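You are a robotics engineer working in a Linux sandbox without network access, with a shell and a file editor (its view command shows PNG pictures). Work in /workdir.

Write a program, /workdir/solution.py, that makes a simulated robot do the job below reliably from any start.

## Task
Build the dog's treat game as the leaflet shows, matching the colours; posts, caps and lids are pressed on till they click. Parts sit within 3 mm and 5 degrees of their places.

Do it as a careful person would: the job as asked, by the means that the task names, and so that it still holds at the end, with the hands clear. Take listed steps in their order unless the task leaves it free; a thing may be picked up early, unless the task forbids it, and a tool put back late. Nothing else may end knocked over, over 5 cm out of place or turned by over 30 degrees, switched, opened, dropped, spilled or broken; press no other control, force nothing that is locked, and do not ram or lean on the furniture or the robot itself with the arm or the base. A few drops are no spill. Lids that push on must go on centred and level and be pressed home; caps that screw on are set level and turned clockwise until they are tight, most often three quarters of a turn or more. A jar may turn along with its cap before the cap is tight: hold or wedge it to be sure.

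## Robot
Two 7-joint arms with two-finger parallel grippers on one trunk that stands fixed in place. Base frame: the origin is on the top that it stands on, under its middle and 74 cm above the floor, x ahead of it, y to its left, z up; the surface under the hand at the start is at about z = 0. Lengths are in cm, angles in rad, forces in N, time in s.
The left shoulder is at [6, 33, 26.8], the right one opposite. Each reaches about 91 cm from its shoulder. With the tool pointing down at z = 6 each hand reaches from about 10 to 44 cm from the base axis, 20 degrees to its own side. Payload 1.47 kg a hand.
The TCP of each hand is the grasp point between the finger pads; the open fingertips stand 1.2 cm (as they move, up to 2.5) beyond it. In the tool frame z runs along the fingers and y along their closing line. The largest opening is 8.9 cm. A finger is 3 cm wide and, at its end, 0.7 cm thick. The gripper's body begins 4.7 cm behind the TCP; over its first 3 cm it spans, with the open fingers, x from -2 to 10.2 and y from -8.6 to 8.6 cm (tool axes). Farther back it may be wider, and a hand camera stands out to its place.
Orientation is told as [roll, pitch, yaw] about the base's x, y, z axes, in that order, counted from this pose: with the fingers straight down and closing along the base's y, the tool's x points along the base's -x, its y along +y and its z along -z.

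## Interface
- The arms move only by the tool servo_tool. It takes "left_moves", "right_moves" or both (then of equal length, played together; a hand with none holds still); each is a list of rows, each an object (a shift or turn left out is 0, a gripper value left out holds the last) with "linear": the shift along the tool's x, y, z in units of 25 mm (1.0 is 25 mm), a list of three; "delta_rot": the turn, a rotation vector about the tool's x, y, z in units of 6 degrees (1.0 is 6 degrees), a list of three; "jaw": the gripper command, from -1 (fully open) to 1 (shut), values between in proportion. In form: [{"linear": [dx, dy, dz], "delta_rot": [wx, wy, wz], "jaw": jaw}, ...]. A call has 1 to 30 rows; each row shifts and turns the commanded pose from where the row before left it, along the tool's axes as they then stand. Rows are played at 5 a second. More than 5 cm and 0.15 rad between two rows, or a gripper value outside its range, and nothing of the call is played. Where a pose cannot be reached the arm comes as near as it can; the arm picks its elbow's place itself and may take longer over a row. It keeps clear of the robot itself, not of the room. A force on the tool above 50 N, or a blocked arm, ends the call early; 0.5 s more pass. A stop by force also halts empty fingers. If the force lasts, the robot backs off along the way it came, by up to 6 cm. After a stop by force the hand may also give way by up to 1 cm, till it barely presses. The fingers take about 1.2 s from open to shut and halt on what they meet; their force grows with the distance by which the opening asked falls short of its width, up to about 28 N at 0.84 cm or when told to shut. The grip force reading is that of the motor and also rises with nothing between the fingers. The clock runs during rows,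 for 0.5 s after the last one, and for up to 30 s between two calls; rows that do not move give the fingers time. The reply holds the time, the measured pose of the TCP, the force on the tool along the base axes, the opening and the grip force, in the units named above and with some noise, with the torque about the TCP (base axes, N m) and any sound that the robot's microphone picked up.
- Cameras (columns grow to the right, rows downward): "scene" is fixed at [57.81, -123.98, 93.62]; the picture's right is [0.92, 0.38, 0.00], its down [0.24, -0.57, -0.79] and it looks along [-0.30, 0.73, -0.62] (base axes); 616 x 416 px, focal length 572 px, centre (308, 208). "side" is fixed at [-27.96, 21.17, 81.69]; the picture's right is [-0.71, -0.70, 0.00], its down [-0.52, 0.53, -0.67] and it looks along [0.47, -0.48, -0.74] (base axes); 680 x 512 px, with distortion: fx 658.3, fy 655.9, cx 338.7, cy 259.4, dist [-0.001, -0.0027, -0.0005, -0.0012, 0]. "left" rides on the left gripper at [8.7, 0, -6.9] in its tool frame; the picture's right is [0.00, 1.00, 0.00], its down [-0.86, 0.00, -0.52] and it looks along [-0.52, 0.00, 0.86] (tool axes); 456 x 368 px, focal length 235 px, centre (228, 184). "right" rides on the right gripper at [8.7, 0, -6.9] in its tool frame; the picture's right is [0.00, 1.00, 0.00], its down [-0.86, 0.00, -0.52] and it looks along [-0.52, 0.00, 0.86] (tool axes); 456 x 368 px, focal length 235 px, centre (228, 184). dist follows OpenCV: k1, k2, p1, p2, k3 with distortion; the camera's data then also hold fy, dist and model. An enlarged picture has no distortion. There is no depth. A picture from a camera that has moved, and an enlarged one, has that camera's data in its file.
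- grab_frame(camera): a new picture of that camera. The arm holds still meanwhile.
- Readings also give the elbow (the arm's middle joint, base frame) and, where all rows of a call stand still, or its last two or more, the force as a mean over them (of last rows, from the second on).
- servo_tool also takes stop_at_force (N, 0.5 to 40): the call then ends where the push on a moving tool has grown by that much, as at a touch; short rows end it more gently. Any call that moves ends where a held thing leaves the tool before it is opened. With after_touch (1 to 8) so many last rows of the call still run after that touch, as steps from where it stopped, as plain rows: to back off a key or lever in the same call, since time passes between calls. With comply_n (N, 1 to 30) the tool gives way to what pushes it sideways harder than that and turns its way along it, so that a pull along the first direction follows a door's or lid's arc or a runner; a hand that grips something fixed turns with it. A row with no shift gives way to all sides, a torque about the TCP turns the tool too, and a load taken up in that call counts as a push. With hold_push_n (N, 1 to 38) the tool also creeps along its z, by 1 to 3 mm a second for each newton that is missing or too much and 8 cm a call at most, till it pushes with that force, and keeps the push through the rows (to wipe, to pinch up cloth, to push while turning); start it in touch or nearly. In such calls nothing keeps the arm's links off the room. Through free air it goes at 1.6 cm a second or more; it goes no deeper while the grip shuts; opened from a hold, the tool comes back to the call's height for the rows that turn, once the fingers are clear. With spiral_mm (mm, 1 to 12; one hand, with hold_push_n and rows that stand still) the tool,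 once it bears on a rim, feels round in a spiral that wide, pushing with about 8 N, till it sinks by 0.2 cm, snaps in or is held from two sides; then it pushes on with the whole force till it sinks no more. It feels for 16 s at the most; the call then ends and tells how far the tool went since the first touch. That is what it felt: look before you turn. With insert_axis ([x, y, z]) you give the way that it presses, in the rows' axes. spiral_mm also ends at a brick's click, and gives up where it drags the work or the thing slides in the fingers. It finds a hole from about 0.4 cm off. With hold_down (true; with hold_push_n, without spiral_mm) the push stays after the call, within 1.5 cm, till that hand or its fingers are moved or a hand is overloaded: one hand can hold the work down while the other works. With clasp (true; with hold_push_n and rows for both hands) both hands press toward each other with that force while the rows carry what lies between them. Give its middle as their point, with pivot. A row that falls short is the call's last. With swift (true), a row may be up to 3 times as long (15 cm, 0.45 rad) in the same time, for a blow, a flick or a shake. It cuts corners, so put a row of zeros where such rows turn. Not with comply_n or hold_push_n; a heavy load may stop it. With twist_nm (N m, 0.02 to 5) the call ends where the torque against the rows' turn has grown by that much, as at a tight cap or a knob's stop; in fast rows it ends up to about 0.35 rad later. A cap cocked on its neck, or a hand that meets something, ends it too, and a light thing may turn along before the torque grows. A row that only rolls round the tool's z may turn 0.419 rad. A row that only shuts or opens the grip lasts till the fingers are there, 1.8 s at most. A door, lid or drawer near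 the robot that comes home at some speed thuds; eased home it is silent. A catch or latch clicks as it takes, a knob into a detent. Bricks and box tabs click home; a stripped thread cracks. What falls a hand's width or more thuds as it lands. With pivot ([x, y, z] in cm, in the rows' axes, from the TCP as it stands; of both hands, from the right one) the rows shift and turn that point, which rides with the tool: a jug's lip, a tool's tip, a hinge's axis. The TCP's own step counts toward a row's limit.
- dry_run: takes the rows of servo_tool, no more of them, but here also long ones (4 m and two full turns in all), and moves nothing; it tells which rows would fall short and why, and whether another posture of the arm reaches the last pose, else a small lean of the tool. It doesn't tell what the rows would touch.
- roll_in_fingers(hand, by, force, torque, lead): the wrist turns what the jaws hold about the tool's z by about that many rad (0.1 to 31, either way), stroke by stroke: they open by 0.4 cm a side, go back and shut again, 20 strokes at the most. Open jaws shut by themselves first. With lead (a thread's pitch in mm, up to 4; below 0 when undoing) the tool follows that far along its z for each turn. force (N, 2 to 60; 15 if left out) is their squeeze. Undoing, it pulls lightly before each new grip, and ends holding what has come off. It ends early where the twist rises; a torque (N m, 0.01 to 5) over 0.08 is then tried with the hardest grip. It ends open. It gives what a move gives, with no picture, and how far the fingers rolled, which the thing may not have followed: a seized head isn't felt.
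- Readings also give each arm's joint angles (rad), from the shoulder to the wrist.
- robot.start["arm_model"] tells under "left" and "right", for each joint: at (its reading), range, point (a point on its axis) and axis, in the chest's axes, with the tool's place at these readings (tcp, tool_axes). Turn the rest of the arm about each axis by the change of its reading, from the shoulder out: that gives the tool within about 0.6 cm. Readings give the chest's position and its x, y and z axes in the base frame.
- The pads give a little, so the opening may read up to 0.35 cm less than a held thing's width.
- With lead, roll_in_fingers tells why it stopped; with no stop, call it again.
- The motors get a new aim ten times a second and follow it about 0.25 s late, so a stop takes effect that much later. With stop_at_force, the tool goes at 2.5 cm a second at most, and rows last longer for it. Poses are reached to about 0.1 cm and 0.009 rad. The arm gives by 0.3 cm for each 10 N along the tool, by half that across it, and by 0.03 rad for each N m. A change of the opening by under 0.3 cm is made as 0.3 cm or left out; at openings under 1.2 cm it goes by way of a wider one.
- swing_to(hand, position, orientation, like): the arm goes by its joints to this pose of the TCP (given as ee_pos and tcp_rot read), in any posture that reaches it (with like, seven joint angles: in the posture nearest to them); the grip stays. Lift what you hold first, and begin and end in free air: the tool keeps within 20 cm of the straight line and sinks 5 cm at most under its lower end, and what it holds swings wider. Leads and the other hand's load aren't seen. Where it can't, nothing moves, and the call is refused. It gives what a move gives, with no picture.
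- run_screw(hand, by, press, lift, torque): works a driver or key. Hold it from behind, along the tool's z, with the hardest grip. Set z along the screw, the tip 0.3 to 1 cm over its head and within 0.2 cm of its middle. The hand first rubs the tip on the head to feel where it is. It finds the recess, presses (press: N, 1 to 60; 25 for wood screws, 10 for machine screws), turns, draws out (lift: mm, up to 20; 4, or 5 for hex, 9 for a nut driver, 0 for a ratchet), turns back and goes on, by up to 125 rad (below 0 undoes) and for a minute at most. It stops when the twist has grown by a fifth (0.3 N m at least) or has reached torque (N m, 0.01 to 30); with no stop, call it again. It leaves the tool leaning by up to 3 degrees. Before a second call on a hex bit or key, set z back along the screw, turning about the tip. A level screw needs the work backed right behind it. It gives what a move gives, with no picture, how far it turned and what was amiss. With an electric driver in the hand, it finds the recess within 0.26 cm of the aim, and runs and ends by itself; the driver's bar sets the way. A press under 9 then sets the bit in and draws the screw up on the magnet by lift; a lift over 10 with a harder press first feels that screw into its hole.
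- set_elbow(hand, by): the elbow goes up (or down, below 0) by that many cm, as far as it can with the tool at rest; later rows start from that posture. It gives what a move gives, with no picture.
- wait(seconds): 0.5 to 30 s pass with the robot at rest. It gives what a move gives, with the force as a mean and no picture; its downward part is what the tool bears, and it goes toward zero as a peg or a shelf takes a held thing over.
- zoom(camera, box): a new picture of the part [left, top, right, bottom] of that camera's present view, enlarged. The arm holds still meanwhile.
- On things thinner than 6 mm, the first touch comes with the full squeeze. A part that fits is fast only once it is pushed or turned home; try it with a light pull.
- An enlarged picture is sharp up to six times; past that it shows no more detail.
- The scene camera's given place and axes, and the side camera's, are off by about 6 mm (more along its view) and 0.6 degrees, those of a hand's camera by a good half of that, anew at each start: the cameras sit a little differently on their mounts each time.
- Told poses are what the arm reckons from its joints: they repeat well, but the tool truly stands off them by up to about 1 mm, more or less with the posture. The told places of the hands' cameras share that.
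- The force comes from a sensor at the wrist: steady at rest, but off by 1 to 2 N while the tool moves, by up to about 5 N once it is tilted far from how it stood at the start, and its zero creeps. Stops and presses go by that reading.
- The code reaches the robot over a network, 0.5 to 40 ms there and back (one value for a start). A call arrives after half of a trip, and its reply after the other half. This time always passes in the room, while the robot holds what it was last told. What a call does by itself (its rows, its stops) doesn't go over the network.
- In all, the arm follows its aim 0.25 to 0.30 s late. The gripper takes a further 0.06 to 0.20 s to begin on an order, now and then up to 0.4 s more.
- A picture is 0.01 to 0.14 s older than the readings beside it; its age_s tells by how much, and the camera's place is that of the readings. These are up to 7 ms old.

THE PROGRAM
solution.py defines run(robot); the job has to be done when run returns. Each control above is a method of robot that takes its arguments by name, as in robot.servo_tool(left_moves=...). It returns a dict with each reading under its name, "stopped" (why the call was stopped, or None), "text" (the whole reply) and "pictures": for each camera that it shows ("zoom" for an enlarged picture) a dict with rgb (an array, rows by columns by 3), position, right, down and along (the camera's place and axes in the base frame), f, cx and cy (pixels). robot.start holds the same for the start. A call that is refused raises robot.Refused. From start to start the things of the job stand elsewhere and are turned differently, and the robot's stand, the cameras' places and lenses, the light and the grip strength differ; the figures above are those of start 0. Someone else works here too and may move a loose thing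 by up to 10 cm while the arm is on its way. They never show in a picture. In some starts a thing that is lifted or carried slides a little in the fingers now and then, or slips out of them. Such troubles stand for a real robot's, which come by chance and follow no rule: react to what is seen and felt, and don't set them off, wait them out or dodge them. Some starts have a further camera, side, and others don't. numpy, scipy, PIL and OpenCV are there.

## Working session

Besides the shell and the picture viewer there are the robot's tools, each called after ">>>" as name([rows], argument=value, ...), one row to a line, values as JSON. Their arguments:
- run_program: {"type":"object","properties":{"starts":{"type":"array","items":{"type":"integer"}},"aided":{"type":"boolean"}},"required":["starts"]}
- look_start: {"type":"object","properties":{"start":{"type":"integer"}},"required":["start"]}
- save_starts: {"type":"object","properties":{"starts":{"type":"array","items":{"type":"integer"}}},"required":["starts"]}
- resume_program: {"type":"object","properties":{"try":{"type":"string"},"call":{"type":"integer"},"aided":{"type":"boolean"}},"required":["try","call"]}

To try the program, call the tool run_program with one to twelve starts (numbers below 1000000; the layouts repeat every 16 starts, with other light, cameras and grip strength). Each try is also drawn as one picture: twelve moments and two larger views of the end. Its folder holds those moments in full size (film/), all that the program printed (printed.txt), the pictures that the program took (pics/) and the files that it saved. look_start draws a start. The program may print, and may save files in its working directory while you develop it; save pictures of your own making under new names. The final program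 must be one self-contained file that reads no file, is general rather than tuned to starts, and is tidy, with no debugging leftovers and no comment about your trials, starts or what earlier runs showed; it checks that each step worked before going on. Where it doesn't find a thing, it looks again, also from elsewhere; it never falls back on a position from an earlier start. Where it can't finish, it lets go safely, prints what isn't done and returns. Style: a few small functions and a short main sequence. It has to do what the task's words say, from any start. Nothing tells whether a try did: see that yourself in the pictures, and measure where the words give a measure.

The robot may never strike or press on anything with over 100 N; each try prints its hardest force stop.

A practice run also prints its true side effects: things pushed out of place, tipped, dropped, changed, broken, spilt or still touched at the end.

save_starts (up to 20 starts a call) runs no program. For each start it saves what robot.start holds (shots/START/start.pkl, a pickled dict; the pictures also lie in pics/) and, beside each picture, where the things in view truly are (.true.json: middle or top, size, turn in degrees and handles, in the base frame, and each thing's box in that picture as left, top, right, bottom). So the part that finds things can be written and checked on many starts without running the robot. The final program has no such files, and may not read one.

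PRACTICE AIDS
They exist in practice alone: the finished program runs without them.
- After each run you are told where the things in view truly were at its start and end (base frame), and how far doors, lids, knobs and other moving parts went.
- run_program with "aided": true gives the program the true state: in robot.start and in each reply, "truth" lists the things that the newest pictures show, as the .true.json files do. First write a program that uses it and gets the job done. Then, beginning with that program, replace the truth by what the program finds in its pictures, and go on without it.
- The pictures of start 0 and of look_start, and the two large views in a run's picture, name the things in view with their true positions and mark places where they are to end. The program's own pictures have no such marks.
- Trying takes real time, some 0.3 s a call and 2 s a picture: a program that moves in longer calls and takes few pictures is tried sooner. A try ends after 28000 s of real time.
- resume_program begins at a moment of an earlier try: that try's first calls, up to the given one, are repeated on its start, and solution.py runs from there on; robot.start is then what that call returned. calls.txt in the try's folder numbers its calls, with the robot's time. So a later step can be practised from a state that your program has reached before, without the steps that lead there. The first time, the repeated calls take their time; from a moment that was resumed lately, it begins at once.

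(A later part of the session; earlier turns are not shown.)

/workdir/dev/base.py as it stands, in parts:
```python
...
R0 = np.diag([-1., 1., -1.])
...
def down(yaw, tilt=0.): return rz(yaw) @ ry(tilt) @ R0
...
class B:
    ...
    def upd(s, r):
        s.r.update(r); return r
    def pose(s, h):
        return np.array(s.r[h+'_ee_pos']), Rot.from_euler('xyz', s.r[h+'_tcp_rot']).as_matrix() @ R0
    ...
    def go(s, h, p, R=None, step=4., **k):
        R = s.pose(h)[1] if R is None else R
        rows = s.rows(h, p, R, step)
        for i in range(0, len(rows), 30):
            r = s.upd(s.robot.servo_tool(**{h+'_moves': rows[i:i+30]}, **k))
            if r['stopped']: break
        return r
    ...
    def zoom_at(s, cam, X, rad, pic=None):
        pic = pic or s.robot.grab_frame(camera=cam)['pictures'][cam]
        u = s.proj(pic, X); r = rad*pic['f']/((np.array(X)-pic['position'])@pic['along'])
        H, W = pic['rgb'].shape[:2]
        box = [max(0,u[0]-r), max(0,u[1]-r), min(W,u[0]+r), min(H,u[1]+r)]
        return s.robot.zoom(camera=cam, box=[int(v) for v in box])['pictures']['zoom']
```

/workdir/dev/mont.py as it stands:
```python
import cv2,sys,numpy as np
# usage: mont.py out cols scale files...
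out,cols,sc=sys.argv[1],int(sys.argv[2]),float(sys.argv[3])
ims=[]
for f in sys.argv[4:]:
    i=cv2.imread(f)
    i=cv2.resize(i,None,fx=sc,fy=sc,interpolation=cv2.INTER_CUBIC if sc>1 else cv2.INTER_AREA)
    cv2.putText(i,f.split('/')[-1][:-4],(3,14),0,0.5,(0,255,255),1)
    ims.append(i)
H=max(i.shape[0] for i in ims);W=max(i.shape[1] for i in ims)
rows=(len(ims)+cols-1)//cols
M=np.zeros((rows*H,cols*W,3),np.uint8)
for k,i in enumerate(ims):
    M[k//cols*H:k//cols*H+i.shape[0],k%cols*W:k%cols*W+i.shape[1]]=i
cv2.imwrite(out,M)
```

>>> run_program(starts=[0], aided=true)

```text
start 0: the program ran to its end; ended at 31 s after 39 calls; force stops 0; side effects: none; picture: runs/003_start0/film.png
truly, at the start (base frame, cm): treat game board middle [27.2, -27.0, 1.4], turned -91.0 degrees; green cup middle [33.1, -47.0, 2.3], turned 82.0 degrees; green cup middle [32.3, -54.8, 2.3], turned 71.0 degrees; green cup middle [23.0, -58.8, 2.3], turned 129.0 degrees; treat tube middle [22.1, -48.7, 5.0], turned -74.0 degrees; treat tube middle [8.7, -62.0, 5.0], turned -79.0 degrees; red post middle [11.9, 0.7, 6.0], turned -62.0 degrees; red post cap middle [26.6, 15.2, 1.0], turned -108.0 degrees; yellow post middle [22.6, 8.8, 6.0], turned -110.0 degrees; yellow post cap middle [21.0, 0.0, 1.0], turned -88.0 degrees; blue post middle [15.1, -4.7, 6.0], turned -101.0 degrees; blue post cap middle [40.0, -9.6, 1.0], turned -117.0 degrees; orange lid middle [30.3, -7.6, 0.8], turned 99.0 degrees; orange lid middle [45.2, -0.3, 0.8], turned 118.0 degrees; leaflet middle [61.7, -22.0, 13.3], turned -88.0 degrees
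truly, at the end (base frame, cm): treat game board middle [27.2, -27.0, 1.4], turned -91.0 degrees; green cup middle [33.1, -47.0, 2.3], turned 82.0 degrees; green cup middle [32.3, -54.8, 2.3], turned 71.0 degrees; green cup middle [23.0, -58.8, 2.3], turned 129.0 degrees; treat tube middle [22.1, -48.7, 5.0], turned -74.0 degrees; treat tube middle [8.7, -62.0, 5.0], turned -79.0 degrees; red post middle [11.9, 0.7, 6.0], turned -62.0 degrees; red post cap middle [26.6, 15.2, 1.0], turned -108.0 degrees; yellow post middle [22.6, 8.8, 6.0], turned -110.0 degrees; yellow post cap middle [21.0, 0.0, 1.0], turned -88.0 degrees; blue post middle [15.1, -4.7, 6.0], turned -101.0 degrees; blue post cap middle [40.0, -9.6, 1.0], turned -117.0 degrees; orange lid middle [30.3, -7.6, 0.8], turned 99.0 degrees; orange lid middle [45.2, -0.3, 0.8], turned 118.0 degrees; leaflet middle [61.7, -22.0, 13.3], turned -88.0 degrees
left_ee_pos: [40.02, 24.92, 29.98]
left_tcp_rot: [-0.002, 0.0, 0.0]
left_force: [-0.4, -0.5, -0.3]
left_moment: [0.07, -0.05, 0.01]
left_finger_gap: 8.89
left_grasp_force: 0.0
left_joint angles: [0.344, -0.442, -0.091, 2.258, -0.038, 1.325, -2.869]
left_elbow: [-1.22, 36.09, 55.49]
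right_ee_pos: [30.04, -75.01, 29.98]
right_tcp_rot: [-0.002, 0.0, -1.062]
right_force: [0.0, 0.1, 0.0]
right_moment: [0.0, -0.01, 0.0]
right_finger_gap: 8.89
right_grasp_force: 0.0
right_joint angles: [0.316, 0.576, -1.709, 1.784, 0.572, 1.464, 2.717]
right_elbow: [22.2, -33.22, 51.79]
right joints allow a turn about the tool's z of: [0.698, -6.109]
chest position: [-0.0, 0.0, 26.82]
chest axes: [[1.0, 0.0, 0.0], [0.0, 1.0, 0.0], [0.0, 0.0, 1.0]]
-1 11.6 8.89 0.1 [30.05, -75.0, 29.98]
-0.3 13.0 5.8 0.1 [30.05, -75.0, 29.98]
0.2 14.4 3.6 0.0 [30.05, -75.0, 29.98]
1 15.8 0.0 23.5 [30.05, -75.0, 29.97]
0.516393423555513 time_s: 19.1
left_ee_pos: [40.02, 24.92, 29.98]
left_tcp_rot: [-0.002, 0.002, 0.0]
left_force: [-0.3, -0.6, -0.2]
left_moment: [0.08, -0.04, 0.0]
left_finger_gap: 8.89
left_grasp_force: 0.2
left_joint angles: [0.344, -0.442, -0.091, 2.258, -0.038, 1.325, -2.869]
left_elbow: [-1.22, 36.09, 55.49]
right_ee_pos: [30.0, -74.97, 29.96]
right_tcp_rot: [0.004, 0.0, 0.518]
right_force: [-0.1, -0.1, 0.1]
right_moment: [0.03, -0.02, 0.0]
right_finger_gap: 0.0
right_grasp_force: 22.8
right_joint angles: [0.379, 0.183, -1.529, 1.812, 0.188, 1.33, 1.426]
right_elbow: [13.1, -35.79, 55.6]
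right joints allow a turn about the tool's z of: [2.269, -4.538]
chest position: [-0.0, 0.0, 26.82]
chest axes: [[1.0, 0.0, 0.0], [0.0, 1.0, 0.0], [0.0, 0.0, 1.0]]
-1 21.0 8.89 0.0 [29.99, -74.97, 29.93]
-0.3 22.4 5.8 0.2 [29.99, -74.96, 29.92]
0.2 23.6 3.6 0.0 [29.99, -74.96, 29.92]
1 25.0 0.0 22.6 [29.99, -74.96, 29.92]
time_s: 30.5
left_ee_pos: [40.02, 24.92, 29.98]
left_tcp_rot: [-0.002, 0.002, 0.0]
left_force: [-0.3, -0.4, -0.4]
left_moment: [0.05, -0.04, 0.01]
left_finger_gap: 8.89
left_grasp_force: 0.0
left_joint angles: [0.344, -0.442, -0.091, 2.258, -0.038, 1.325, -2.869]
left_elbow: [-1.22, 36.09, 55.49]
right_ee_pos: [30.0, -27.01, 24.96]
right_tcp_rot: [-0.001, -0.002, 0.003]
right_force: [-0.2, 0.0, -0.1]
right_moment: [0.0, -0.03, 0.01]
right_finger_gap: 8.89
right_grasp_force: 0.0
right_joint angles: [-0.899, -1.243, 0.721, 2.58, 0.679, 1.676, 2.601]
right_elbow: [-7.8, -10.1, 40.0]
chest position: [-0.0, 0.0, 26.82]
chest axes: [[1.0, 0.0, 0.0], [0.0, 1.0, 0.0], [0.0, 0.0, 1.0]]
```

```bash
cd /workdir; cut -c1-1200 runs/003_start0/printed.txt | head -60; cat runs/003_start0/calls.txt | tr '\n' ';'; ls runs/003_start0/pics | grep png | tr '\n' ' '
```

```text
[{'name': 'treat game board', 'centre': [27.2, -27.0, 1.4], 'size': [29.0, 17.0, 2.7], 'yaw': -91.0, 'tilt': 0, 'foot_top_z': [0.0, 2.7]}, {'name': 'green cup', 'centre': [33.1, -47.0, 2.3], 'size': [5.0, 5.0, 4.6], 'yaw': 82.0, 'tilt': 0, 'foot_top_z': [0.0, 4.6]}, {'name': 'green cup', 'centre': [32.3, -54.8, 2.3], 'size': [5.0, 5.0, 4.6], 'yaw': 71.0, 'tilt': 0, 'foot_top_z': [0.0, 4.6]}, {'name': 'green cup', 'centre': [23.0, -58.8, 2.3], 'size': [5.0, 5.0, 4.6], 'yaw': 129.0, 'tilt': 0, 'foot_top_z': [0.0, 4.6]}, {'name': 'treat tube', 'centre': [22.1, -48.7, 5.0], 'size': [9.0, 4.4, 10.0], 'yaw':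 -74.0, 'tilt': 0, 'foot_top_z': [0.0, 10.0]}, {'name': 'treat tube', 'centre': [8.7, -62.0, 5.0], 'size': [9.0, 4.4, 10.0], 'yaw': -79.0, 'tilt': 0, 'foot_top_z': [0.0, 10.0]}, {'name': 'red post', 'centre': [11.9, 0.7, 6.0], 'size': [3.0, 3.0, 12.0], 'yaw': -62.0, 'tilt': 0, 'foot_top_z': [0.0, 12.0]}, {'name': 'red post cap', 'centre': [26.6, 15.2, 1.0], 'size': [3.8, 3.8, 2.0], 'yaw': -108.0, 'tilt': 0, 'foot_top_z': [0.0, 2.0]}, {'name': 'yellow post', 'centre': [22.6, 8.8, 6.0], 'size': [3.0, 3.0, 12.0], 'yaw': -110.0, 'tilt': 0, 'foot_top_z': [0.0, 12.0]}, {'name': 'yellow post
time_s: 1.8
left_ee_pos: [46.02, -4.86, 22.4]
left_tcp_rot: [0.0, 0.002, 0.001]
left_force: [-0.1, 0.0, -0.1]
left_moment: [-0.01, -0.01, 0.0]
left_finger_gap: 8.89
left_grasp_force: 0.1
left_joint angles: [0.599, 0.279, 0.182, 1.705, -0.052, 1.164, -2.347]
left_elbow: [16.21, 24.9, 53.62]
right_ee_pos: [19.97, -61.95, 30.04]
right_tcp_rot: [-0.002, 0.002, 0.0]
right_force: [0.2, -0.1, 0.1]
right_moment: [0.03, 0.01, 0.0]
right_finger_gap: 8.89
right_grasp_force: 0.0
right_joint angles: [-1.356, -0.552, 0.185, 2.33, 0.098, 1.356, 1.922]
right_elbow: [4.6, -22.1, 54.49]
right joints allow a turn about the tool's z of: [2.094, -6.283]
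chest position: [-0.0, 0.0, 26.82]
chest axes: [[1.0, 0.0001, 0.0], [-0.0001, 1.0, 0.0], [0.0, 0.0, 1.0]]
['stopped', 'text', 'time_s', 'left_ee_pos', 'left_tcp_rot', 'left_force', 'left_moment', 'left_finger_gap', 'left_grasp_force', 'left_joint angles', 'left_elbow', 'right_ee_pos', 'right_tcp_rot', 'right_force', 'right_moment', 'right_finger_gap', 'right_grasp_force', 'right_joint angles', 'right_elbow', "right joints allow a turn about the tool's z of", 'chest position', 'chest axes', 'truth', 'pictures'] []
time_s: 4.8
left_ee_pos: [40.01, 24.93, 29.98]
left_tcp_rot: [0.0, 0.002, 0.0]
left_force: [-0.2, -0.4, -0.3]
left_moment: [0.05, -0.04, 0.0]
left_finger_gap: 8.89
left_grasp_force: 0.0
left_joint angles: [0.344, -0.442, -0.091, 2.258, -0.038, 1.325, -2.869]
left_elbow: [-1.22, 36.09, 55.49]
right_ee_pos: [19.94, -61.98, 30.04]
right_tcp_rot: [0.0, 0.0, 0.0]
right_force: [0.2, 0.0, -0.1]
right_moment: [0.01, 0.03, 0.0]
right_finger_gap: 8.89
right_grasp_force: 0.1
right_joint angles: [-1.358, -0.552, 0.183, 2.33, 0.098, 1.356, 1.92]
right_elbow: [4.6, -22.1, 54.49]
left joints allow a turn about the tool's z of: [1.396, -6.283]
chest position: [-0.0, 0.0, 26.82]
chest axes: [[1.0, 0.0, 0.0], [0.0, 1.0, 0.0], [0.0, 0.0, 1.0]]
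{'stopped': None, 'text': "right hand would fall short: row 1 (row 1: the arm would meet the robot's body; short by 1.1 cm and 0.0 rad; no clear posture reaches the last pose from here; it does with the tool turned by [0.0, 0.262, 0.0] rad about the base axes)", 'right hand would fall short': "row 1 (row 1: the arm would meet the robot's body; short by 1.1 cm and 0.0 rad; no clear posture reaches the last pose from here; it does with the tool turned by [0.0, 0.262, 0.0] rad about the base axes)", 'truth': [{'name': 'treat game board', 'centre': [27.2, -27.0, 1.4], 'size': [29.0, 17.0, 2.7], 'yaw': -91.0, 'tilt': 0, 'foot_top_z': [0.0, 2.7]}, {'name': 'green cup', 'centre': [33.1, -47.0, 2.3], 'size': [5.0, 5.0, 4.6], 'yaw': 82.0, 'tilt': 0, 'foot_top_z': [0.0, 4.6]}, {'name': 'green cup', 'centre': [32.3, -54.8, 2.3], 'size': [5.0, 5.0, 4.6], 'yaw': 71.0, 'tilt': 0, 'foot_top_z': [0.0, 4.6]}, {'name': 'green cup', 'centre': [23.0, -58.8, 2.3], 'size': [5.0, 5.0, 4.6], 'yaw': 129.0, 'tilt': 0, 'foot_top_z': [0.0, 4.6]}, {'name': 'treat tube', 'centre': [22.1, -48.7, 5.0], 'size': [9.0, 4.4, 10.0], 'yaw': -74.0, 'tilt': 0, 'foot_top_z': [0.0, 10.0]}, {'name': 'treat tube', 'centre': 
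{'stopped': None, 'text': 'every row is in reach', 'every row is in reach': '', 'truth': [{'name': 'treat game board', 'centre': [27.2, -27.0, 1.4], 'size': [29.0, 17.0, 2.7], 'yaw': -91.0, 'tilt': 0, 'foot_top_z': [0.0, 2.7]}, {'name': 'green cup', 'centre': [33.1, -47.0, 2.3], 'size': [5.0, 5.0, 4.6], 'yaw': 82.0, 'tilt': 0, 'foot_top_z': [0.0, 4.6]}, {'name': 'green cup', 'centre': [32.3, -54.8, 2.3], 'size': [5.0, 5.0, 4.6], 'yaw': 71.0, 'tilt': 0, 'foot_top_z': [0.0, 4.6]}, {'name': 'green cup', 'centre': [23.0, -58.8, 2.3], 'size': [5.0, 5.0, 4.6], 'yaw': 129.0, 'tilt': 0, 'foot_top_z': [0.0, 4.6]}, {'name': 'treat tube', 'centre': [22.1, -48.7, 5.0], 'size': [9.0, 4.4, 10.0], 'yaw': -74.0, 'tilt': 0, 'foot_top_z': [0.0, 10.0]}, {'name': 'treat tube', 'centre': [8.7, -62.0, 5.0], 'size': [9.0, 4.4, 10.0], 'yaw': -79.0, 'tilt': 0, 'foot_top_z': [0.0, 10.0]}, {'name': 'red post', 'centre': [11.9, 0.7, 6.0], 'size': [3.0, 3.0, 12.0], 'yaw': -62.0, 'tilt': 0, 'foot_top_z': [0.0, 12.0]}, {'name': 'red post cap', 'centre': [26.6, 15.2, 1.0], 'size': [3.8, 3.8, 2.0], 'yaw': -108.0, 'tilt': 0, 'foot_top_z': [0.0, 2.0]}, {'name': 'yellow post', 'centre': [22.6, 8.8, 6.0], 'size': [3.0
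{'stopped': None, 'text': 'right hand would fall short: row 1 (row 1: the arm is stretched; short by 14.3 cm and 0.0 rad; no clear posture reaches the last pose from here)', 'right hand would fall short': 'row 1 (row 1: the arm is stretched; short by 14.3 cm and 0.0 rad; no clear posture reaches the last pose from here)', 'truth': [{'name': 'treat game board', 'centre': [27.2, -27.0, 1.4], 'size': [29.0, 17.0, 2.7], 'yaw': -91.0, 'tilt': 0, 'foot_top_z': [0.0, 2.7]}, {'name': 'green cup', 'centre': [33.1, -47.0, 2.3], 'size': [5.0, 5.0, 4.6], 'yaw': 82.0, 'tilt': 0, 'foot_top_z': [0.0, 4.6]}, {'name': 'green cup', 'centre': [32.3, -54.8, 2.3], 'size': [5.0, 5.0, 4.6], 'yaw': 71.0, 'tilt': 0, 'foot_top_z': [0.0, 4.6]}, {'name': 'green cup', 'centre': [23.0, -58.8, 2.3], 'size': [5.0, 5.0, 4.6], 'yaw': 129.0, 'tilt': 0, 'foot_top_z': [0.0, 4.6]}, {'name': 'treat tube', 'centre': [22.1, -48.7, 5.0], 'size': [9.0, 4.4, 10.0], 'yaw': -74.0, 'tilt': 0, 'foot_top_z': [0.0, 10.0]}, {'name': 'treat tube', 'centre': [8.7, -62.0, 5.0], 'size': [9.0, 4.4, 10.0], 'yaw': -79.0, 'tilt': 0, 'foot_top_z': [0.0, 10.0]}, {'name': 'red post', 'centre': [11.9, 0.7, 6.0], 'size': [3.0, 3.0, 12.0], 'yaw'
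{'stopped': None, 'text': 'every row is in reach', 'every row is in reach': '', 'truth': [{'name': 'treat game board', 'centre': [27.2, -27.0, 1.4], 'size': [29.0, 17.0, 2.7], 'yaw': -91.0, 'tilt': 0, 'foot_top_z': [0.0, 2.7]}, {'name': 'green cup', 'centre': [33.1, -47.0, 2.3], 'size': [5.0, 5.0, 4.6], 'yaw': 82.0, 'tilt': 0, 'foot_top_z': [0.0, 4.6]}, {'name': 'green cup', 'centre': [32.3, -54.8, 2.3], 'size': [5.0, 5.0, 4.6], 'yaw': 71.0, 'tilt': 0, 'foot_top_z': [0.0, 4.6]}, {'name': 'green cup', 'centre': [23.0, -58.8, 2.3], 'size': [5.0, 5.0, 4.6], 'yaw': 129.0, 'tilt': 0, 'foot_top_z': [0.0, 4.6]}, {'name': 'treat tube', 'centre': [22.1, -48.7, 5.0], 'size': [9.0, 4.4, 10.0], 'yaw': -74.0, 'tilt': 0, 'foot_top_z': [0.0, 10.0]}, {'name': 'treat tube', 'centre': [8.7, -62.0, 5.0], 'size': [9.0, 4.4, 10.0], 'yaw': -79.0, 'tilt': 0, 'foot_top_z': [0.0, 10.0]}, {'name': 'red post', 'centre': [11.9, 0.7, 6.0], 'size': [3.0, 3.0, 12.0], 'yaw': -62.0, 'tilt': 0, 'foot_top_z': [0.0, 12.0]}, {'name': 'red post cap', 'centre': [26.6, 15.2, 1.0], 'size': [3.8, 3.8, 2.0], 'yaw': -108.0, 'tilt': 0, 'foot_top_z': [0.0, 2.0]}, {'name': 'yellow post', 'centre': [22.6, 8.8, 6.0], 'size': [3.0
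{'stopped': None, 'text': 'right hand would fall short: row 3 (row 3: joint 1, 7 at its end (1 is at the shoulder); short by 0.1 cm and 0.785 rad; another posture of the arm reaches the last pose)', 'right hand would fall short': 'row 3 (row 3: joint 1, 7 at its end (1 is at the shoulder); short by 0.1 cm and 0.785 rad; another posture of the arm reaches the last pose)', 'truth': [{'name': 'treat game board', 'centre': [27.2, -27.0, 1.4], 'size': [29.0, 17.0, 2.7], 'yaw': -91.0, 'tilt': 0, 'foot_top_z': [0.0, 2.7]}, {'name': 'green cup', 'centre': [33.1, -47.0, 2.3], 'size': [5.0, 5.0, 4.6], 'yaw': 82.0, 'tilt': 0, 'foot_top_z': [0.0, 4.6]}, {'name': 'green cup', 'centre': [32.3, -54.8, 2.3], 'size': [5.0, 5.0, 4.6], 'yaw': 71.0, 'tilt': 0, 'foot_top_z': [0.0, 4.6]}, {'name': 'green cup', 'centre': [23.0, -58.8, 2.3], 'size': [5.0, 5.0, 4.6], 'yaw': 129.0, 'tilt': 0, 'foot_top_z': [0.0, 4.6]}, {'name': 'treat tube', 'centre': [22.1, -48.7, 5.0], 'size': [9.0, 4.4, 10.0], 'yaw': -74.0, 'tilt': 0, 'foot_top_z': [0.0, 10.0]}, {'name': 'treat tube', 'centre': [8.7, -62.0, 5.0], 'size': [9.0, 4.4, 10.0], 'yaw': -79.0, 'tilt': 0, 'foot_top_z': [0.0, 10.0]}, {'name': 'red post', 'centre':
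-1.0544029032393836 time_s: 10.8
left_ee_pos: [40.02, 24.92, 29.98]
left_tcp_rot: [-0.002, 0.0, 0.0]
left_force: [-0.4, -0.5, -0.3]
left_moment: [0.07, -0.05, 0.01]
left_finger_gap: 8.89
left_grasp_force: 0.0
left_joint angles: [0.344, -0.442, -0.091, 2.258, -0.038, 1.325, -2.869]
left_elbow: [-1.22, 36.09, 55.49]
right_ee_pos: [30.04, -75.01, 29.98]
right_tcp_rot: [-0.002, 0.0, -1.062]
right_force: [0.0, 0.1, 0.0]
right_moment: [0.0, -0.01, 0.0]
1 1.8 s servo_tool;2 4.8 s servo_tool;3 4.8 s dry_run;4 4.8 s dry_run;5 4.8 s dry_run;6 4.8 s dry_run;7 4.8 s dry_run;8 6.5 s servo_tool;9 10.8 s servo_tool;10 11.6 s servo_tool;11 11.6 s zoom;12 11.6 s grab_frame;13 13.0 s servo_tool;14 13.0 s zoom;15 13.0 s grab_frame;16 14.4 s servo_tool;17 14.4 s zoom;18 14.4 s grab_frame;19 15.8 s servo_tool;20 15.8 s zoom;21 15.9 s grab_frame;22 19.1 s servo_tool;23 21.0 s servo_tool;24 21.0 s zoom;25 22.4 s servo_tool;26 22.4 s zoom;27 23.6 s servo_tool;28 23.6 s zoom;29 25.0 s servo_tool;30 25.0 s zoom;31 27.0 s servo_tool;32 30.5 s swing_to;33 30.5 s grab_frame;34 30.5 s grab_frame;35 30.5 s grab_frame;36 30.6 s grab_frame;37 30.6 s zoom;38 30.6 s grab_frame;39 30.6 s zoom;000_left.png 000_right.png 000_scene.png 000_side.png 013_zoom.png 014_right.png 016_zoom.png 017_right.png 019_zoom.png 020_right.png 022_zoom.png 023_right.png 027_zoom.png 029_zoom.png 031_zoom.png 034_zoom.png 038_right.png 039_scene.png 040_side.png 041_scene.png 042_zoom.png 043_side.png 044_zoom.png 
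```

```bash
cd /workdir/runs/003_start0/pics; python3 /workdir/dev/mont.py /workdir/dev/a.png 3 1 013_zoom.png 019_zoom.png 022_zoom.png 027_zoom.png 031_zoom.png 034_zoom.png 042_zoom.png 044_zoom.png 039_scene.png; python3 /workdir/dev/mont.py /workdir/dev/b.png 3 1 014_right.png 017_right.png 020_right.png 023_right.png 038_right.png
```

```text
(no output)
```

View /workdir/dev/a.png

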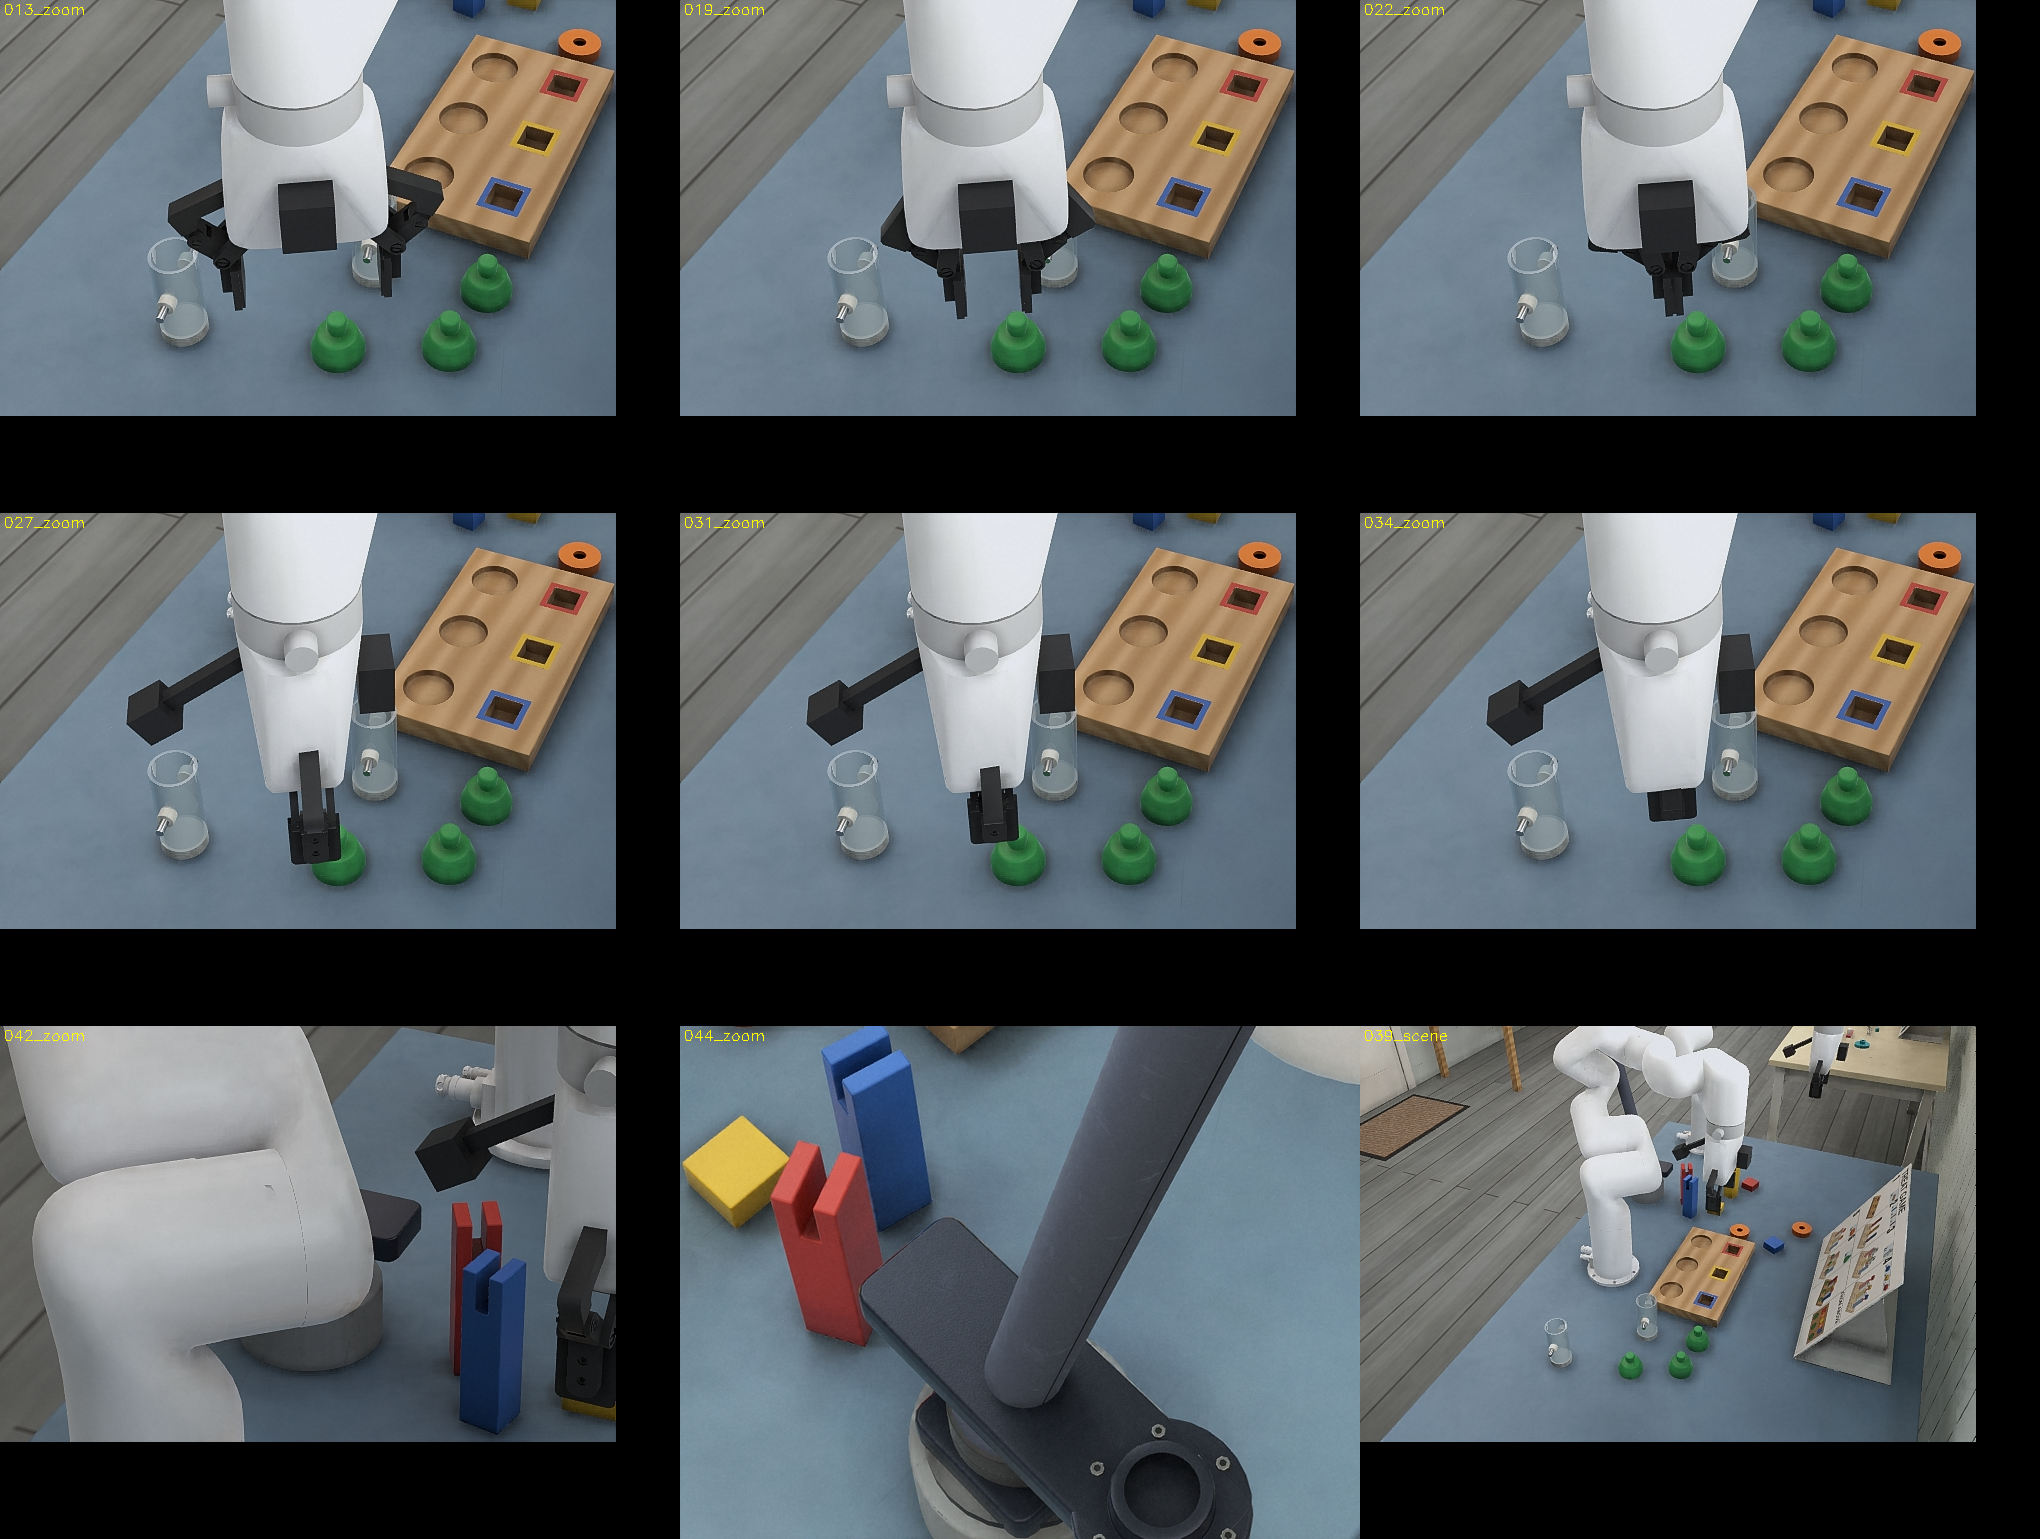

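View /workdir/dev/b.png

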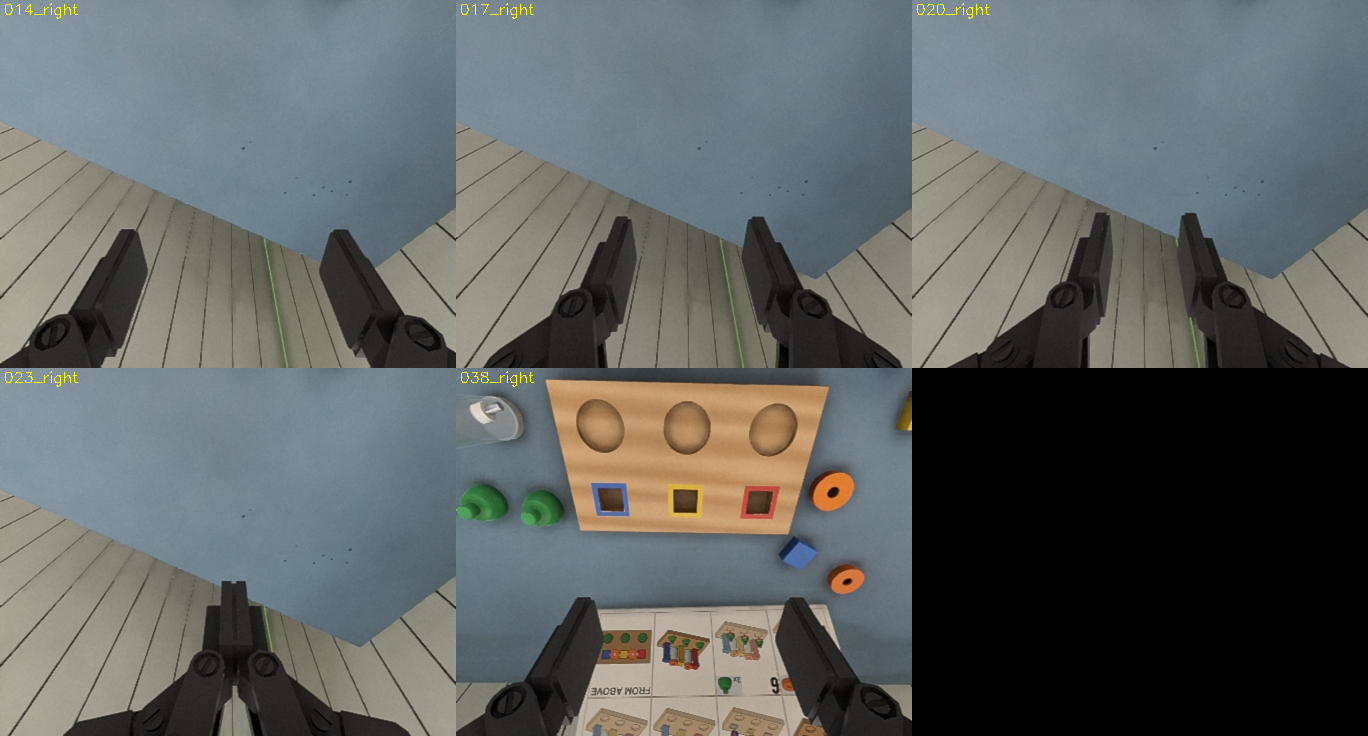

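```bash
cd /workdir; cat >> dev/base.py <<'E'
    def arc(s, h, p, yaw, tilt=0., **k):
        """cylindrical path about the shoulder, never through the wrist's dead zone"""
        S = np.array([6., 33. if h=='left' else -33.])
        p0, Ra = s.pose(h)
        def cyl(p): d = np.array(p[:2])-S; return np.array([np.hypot(*d), np.arctan2(d[1],d[0]), p[2]])
        c0, c1 = cyl(p0), cyl(p)
        M = Ra @ R0
        y0 = np.arctan2(-M[0,1], M[1,1]); t0 = np.arctan2(-M[2,0], M[2,2])
        wrap = lambda a: (a+np.pi)%(2*np.pi)-np.pi
        q0 = s.r[h+'_joint angles'][6]*(1 if h=='right' else -1)
        r0 = q0 + wrap(c0[1]-y0+np.pi-q0); r1 = wrap(c1[1]-yaw+np.pi)
        a = np.r_[c0, r0, t0]; e = np.r_[c1, r1, tilt]
        n = int(max(abs(e[0]-a[0])/3, abs(e[1]-a[1])*max(a[0],e[0])/3, abs(e[2]-a[2])/3, abs(e[1]-a[1]-e[3]+a[3])/0.12, abs(e[4]-a[4])/0.06))+1
        rows=[]; cur=(p0,Ra)
        for i in range(1,n+1):
            v = a+(e-a)*i/n
            nxt=(np.r_[S+v[0]*np.array([np.cos(v[1]),np.sin(v[1])]), v[2]], down(v[1]-v[3]+np.pi, v[4]))
            rows += s.rows(h,*nxt,step=4.9,astep=0.149,start=cur); cur=nxt
        for i in range(0, len(rows), 30):
            r = s.upd(s.robot.servo_tool(**{h+'_moves': rows[i:i+30]}, **k))
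            if r['stopped']: break
        q=s.r[h+'_joint angles']
        print('arc',h,np.round(p,1),round(yaw,2),'err',np.round(s.pose(h)[0]-p,2),q,s.r[h+'_elbow'],r['stopped'])
        return r
E
cat > dev/e2.py <<'E'
def run(robot):
    b = B(robot)
    T = {}
    for t in robot.start['truth']: T.setdefault(t['name'],[]).append(t)
    b.go('left', [46,-5,32]); b.arc('left', [40,38,35], np.pi/2)
    h='right'
    c = np.array(T['treat game board'][0]['centre'])
    b.arc(h,[25,-60,28],np.pi/2)
    for yaw,z in ((np.pi/2,24),(np.pi,24),(-np.pi/2,24),(-np.pi/2,14),(np.pi,14),(np.pi/2,14)):
        b.arc(h,[c[0]+5,c[1],z],yaw)
        pic = robot.grab_frame(camera=h)['pictures'][h]
        b.zoom_at(h,[c[0]+4,c[1],2.7],8,pic)
    b.arc(h,[c[0]+5,c[1],24],np.pi/2)
    for name,k,top,rad in (('green cup',2,4.6,4),('treat tube',1,10,7),('orange lid',1,1.5,4),('red post cap',0,2,4),('yellow post',0,12,7)):
        t=T[name][k]; c=np.array(t['centre'])
        az=np.arctan2(c[1]+33,c[0]-6)
        b.arc(h,[c[0],c[1],24],az+np.pi)
        y0=np.radians(t['yaw'])+np.pi/2*np.round((az+np.pi-np.radians(t['yaw']))/(np.pi/2))
        for dy,tilt in ((0,0),(np.pi/2,0),(-np.pi/2,0),(0,-0.5)):
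            b.arc(h,[c[0],c[1],max(top+5,15.5)],y0+dy,tilt)
            pic = robot.grab_frame(camera=h)['pictures'][h]
            b.zoom_at(h,c,rad,pic)
        b.arc(h,[c[0],c[1],24],az+np.pi)
E
cat dev/base.py dev/e2.py > solution.py
```

```text
(no output)
```

>>> run_program(starts=[0], aided=true)

```text
start 0: the program ran to its end; ended at 130 s after 93 calls; force stops 0; side effects: none; picture: runs/004_start0/film.png
truly, at the start (base frame, cm): treat game board middle [27.2, -27.0, 1.4], turned -91.0 degrees; green cup middle [33.1, -47.0, 2.3], turned 82.0 degrees; green cup middle [32.3, -54.8, 2.3], turned 71.0 degrees; green cup middle [23.0, -58.8, 2.3], turned 129.0 degrees; treat tube middle [22.1, -48.7, 5.0], turned -74.0 degrees; treat tube middle [8.7, -62.0, 5.0], turned -79.0 degrees; red post middle [11.9, 0.7, 6.0], turned -62.0 degrees; red post cap middle [26.6, 15.2, 1.0], turned -108.0 degrees; yellow post middle [22.6, 8.8, 6.0], turned -110.0 degrees; yellow post cap middle [21.0, 0.0, 1.0], turned -88.0 degrees; blue post middle [15.1, -4.7, 6.0], turned -101.0 degrees; blue post cap middle [40.0, -9.6, 1.0], turned -117.0 degrees; orange lid middle [30.3, -7.6, 0.8], turned 99.0 degrees; orange lid middle [45.2, -0.3, 0.8], turned 118.0 degrees; leaflet middle [61.7, -22.0, 13.3], turned -88.0 degrees
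truly, at the end (base frame, cm): treat game board middle [27.2, -27.0, 1.4], turned -91.0 degrees; green cup middle [33.1, -47.0, 2.3], turned 82.0 degrees; green cup middle [32.3, -54.8, 2.3], turned 71.0 degrees; green cup middle [23.0, -58.8, 2.3], turned 129.0 degrees; treat tube middle [22.1, -48.7, 5.0], turned -74.0 degrees; treat tube middle [8.7, -62.0, 5.0], turned -79.0 degrees; red post middle [11.9, 0.7, 6.0], turned -62.0 degrees; red post cap middle [26.6, 15.2, 1.0], turned -108.0 degrees; yellow post middle [22.6, 8.8, 6.0], turned -110.0 degrees; yellow post cap middle [21.0, 0.0, 1.0], turned -88.0 degrees; blue post middle [15.1, -4.7, 6.0], turned -101.0 degrees; blue post cap middle [40.0, -9.6, 1.0], turned -117.0 degrees; orange lid middle [30.3, -7.6, 0.8], turned 99.0 degrees; orange lid middle [45.2, -0.3, 0.8], turned 118.0 degrees
-62.   24. ] 1.66 err [-0.14  0.04 -0.02] [-1.112, -0.682, -0.309, 2.571, -0.204, 1.229, 0.195] [-1.91, -20.61, 52.69] None
arc right [45.2 -0.3 24. ] 3.84 err [0.01 0.01 0.19] [0.129, 0.154, 0.604, 1.845, -0.094, 1.173, 0.068] [14.31, -28.9, 55.1] None
arc right [45.2 -0.3 15.5] 3.63 err [0.01 0.12 0.05] [0.106, 0.258, 0.63, 1.993, -0.19, 0.941, 0.346] [17.19, -28.69, 54.1] None
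arc right [45.2 -0.3 15.5] 5.2 err [-0.03 -0.04  0.04] [-0.117, 0.316, 0.874, 1.99, -0.288, 0.963, -1.162] [18.69, -30.4, 53.6] None
arc right [45.2 -0.3 15.5] 2.06 err [ 0.02 -0.07  0.02] [0.302, 0.232, 0.415, 1.991, -0.113, 0.944, 1.864] [16.31, -27.59, 54.2] None
arc right [45.2 -0.3 15.5] 3.63 err [0.01 0.01 0.01] [0.241, 0.707, 0.604, 1.354, -0.223, 1.665, 0.363] [27.0, -24.82, 46.33] None
arc right [45.2 -0.3 24. ] 3.84 err [-0.04 -0.06 -0.03] [0.024, 0.168, 0.719, 1.85, -0.12, 1.173, 0.086] [14.7, -29.31, 54.99] None
arc right [26.6 15.2 24. ] 4.31 err [ 0.07  0.01 -0.06] [0.323, 0.284, 0.948, 1.784, -0.25, 1.204, 0.175] [15.21, -25.42, 54.1] None
arc right [26.6 15.2 15.5] 4.4 err [-0.08  0.04  0.09] [0.36, 0.38, 0.897, 1.93, -0.358, 0.991, 0.162] [17.6, -24.29, 52.81] None
arc right [26.6 15.2 15.5] 5.97 err [ 0.01  0.03 -0.05] [0.148, 0.56, 1.178, 1.906, -0.586, 1.08, -1.258] [22.31, -25.6, 50.6] None
arc right [26.6 15.2 15.5] 2.83 err [ 0.02  0.   -0.11] [0.6, 0.312, 0.616, 1.93, -0.215, 0.969, 1.632] [15.09, -23.09, 53.41] None
arc right [26.6 15.2 15.5] 4.4 err [ 0.04 -0.01  0.07] [0.721, 0.827, 0.757, 1.225, -0.454, 1.782, 0.204] [21.79, -14.4, 43.8] None
arc right [26.6 15.2 24. ] 4.31 err [-0.02  0.   -0.04] [0.279, 0.297, 1.0, 1.787, -0.265, 1.203, 0.183] [15.6, -25.71, 54.0] None
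arc right [22.6  8.8 24. ] 4.33 err [ 0.02 -0.01 -0.05] [0.119, -0.148, 1.026, 2.089, 0.141, 1.131, -0.105] [3.81, -28.69, 56.19] None
arc right [22.6  8.8 17. ] 4.36 err [ 0.03 -0.02  0.03] [0.122, 0.01, 1.072, 2.21, -0.009, 0.932, -0.028] [8.2, -28.11, 56.09] None
arc right [22.6  8.8 17. ] 5.93 err [ 0.03 -0.01  0.03] [0.141, 0.005, 1.052, 2.213, -0.009, 0.927, -1.592] [8.1, -28.1, 56.11] None
arc right [22.6  8.8 17. ] 2.79 err [ 0.03 -0.02  0.02] [0.225, 0.009, 0.969, 2.21, -0.009, 0.932, 1.55] [8.18, -28.11, 56.11] None
arc right [22.6  8.8 17. ] 4.36 err [-0.04  0.    0.08] [0.41, 0.639, 1.023, 1.642, -0.417, 1.67, 0.319] [22.2, -21.1, 48.71] None
arc right [22.6  8.8 24. ] 4.33 err [ 0.02 -0.06 -0.03] [-0.127, -0.248, 1.236, 2.082, 0.248, 1.154, -0.195] [1.21, -27.4, 55.6] None
```

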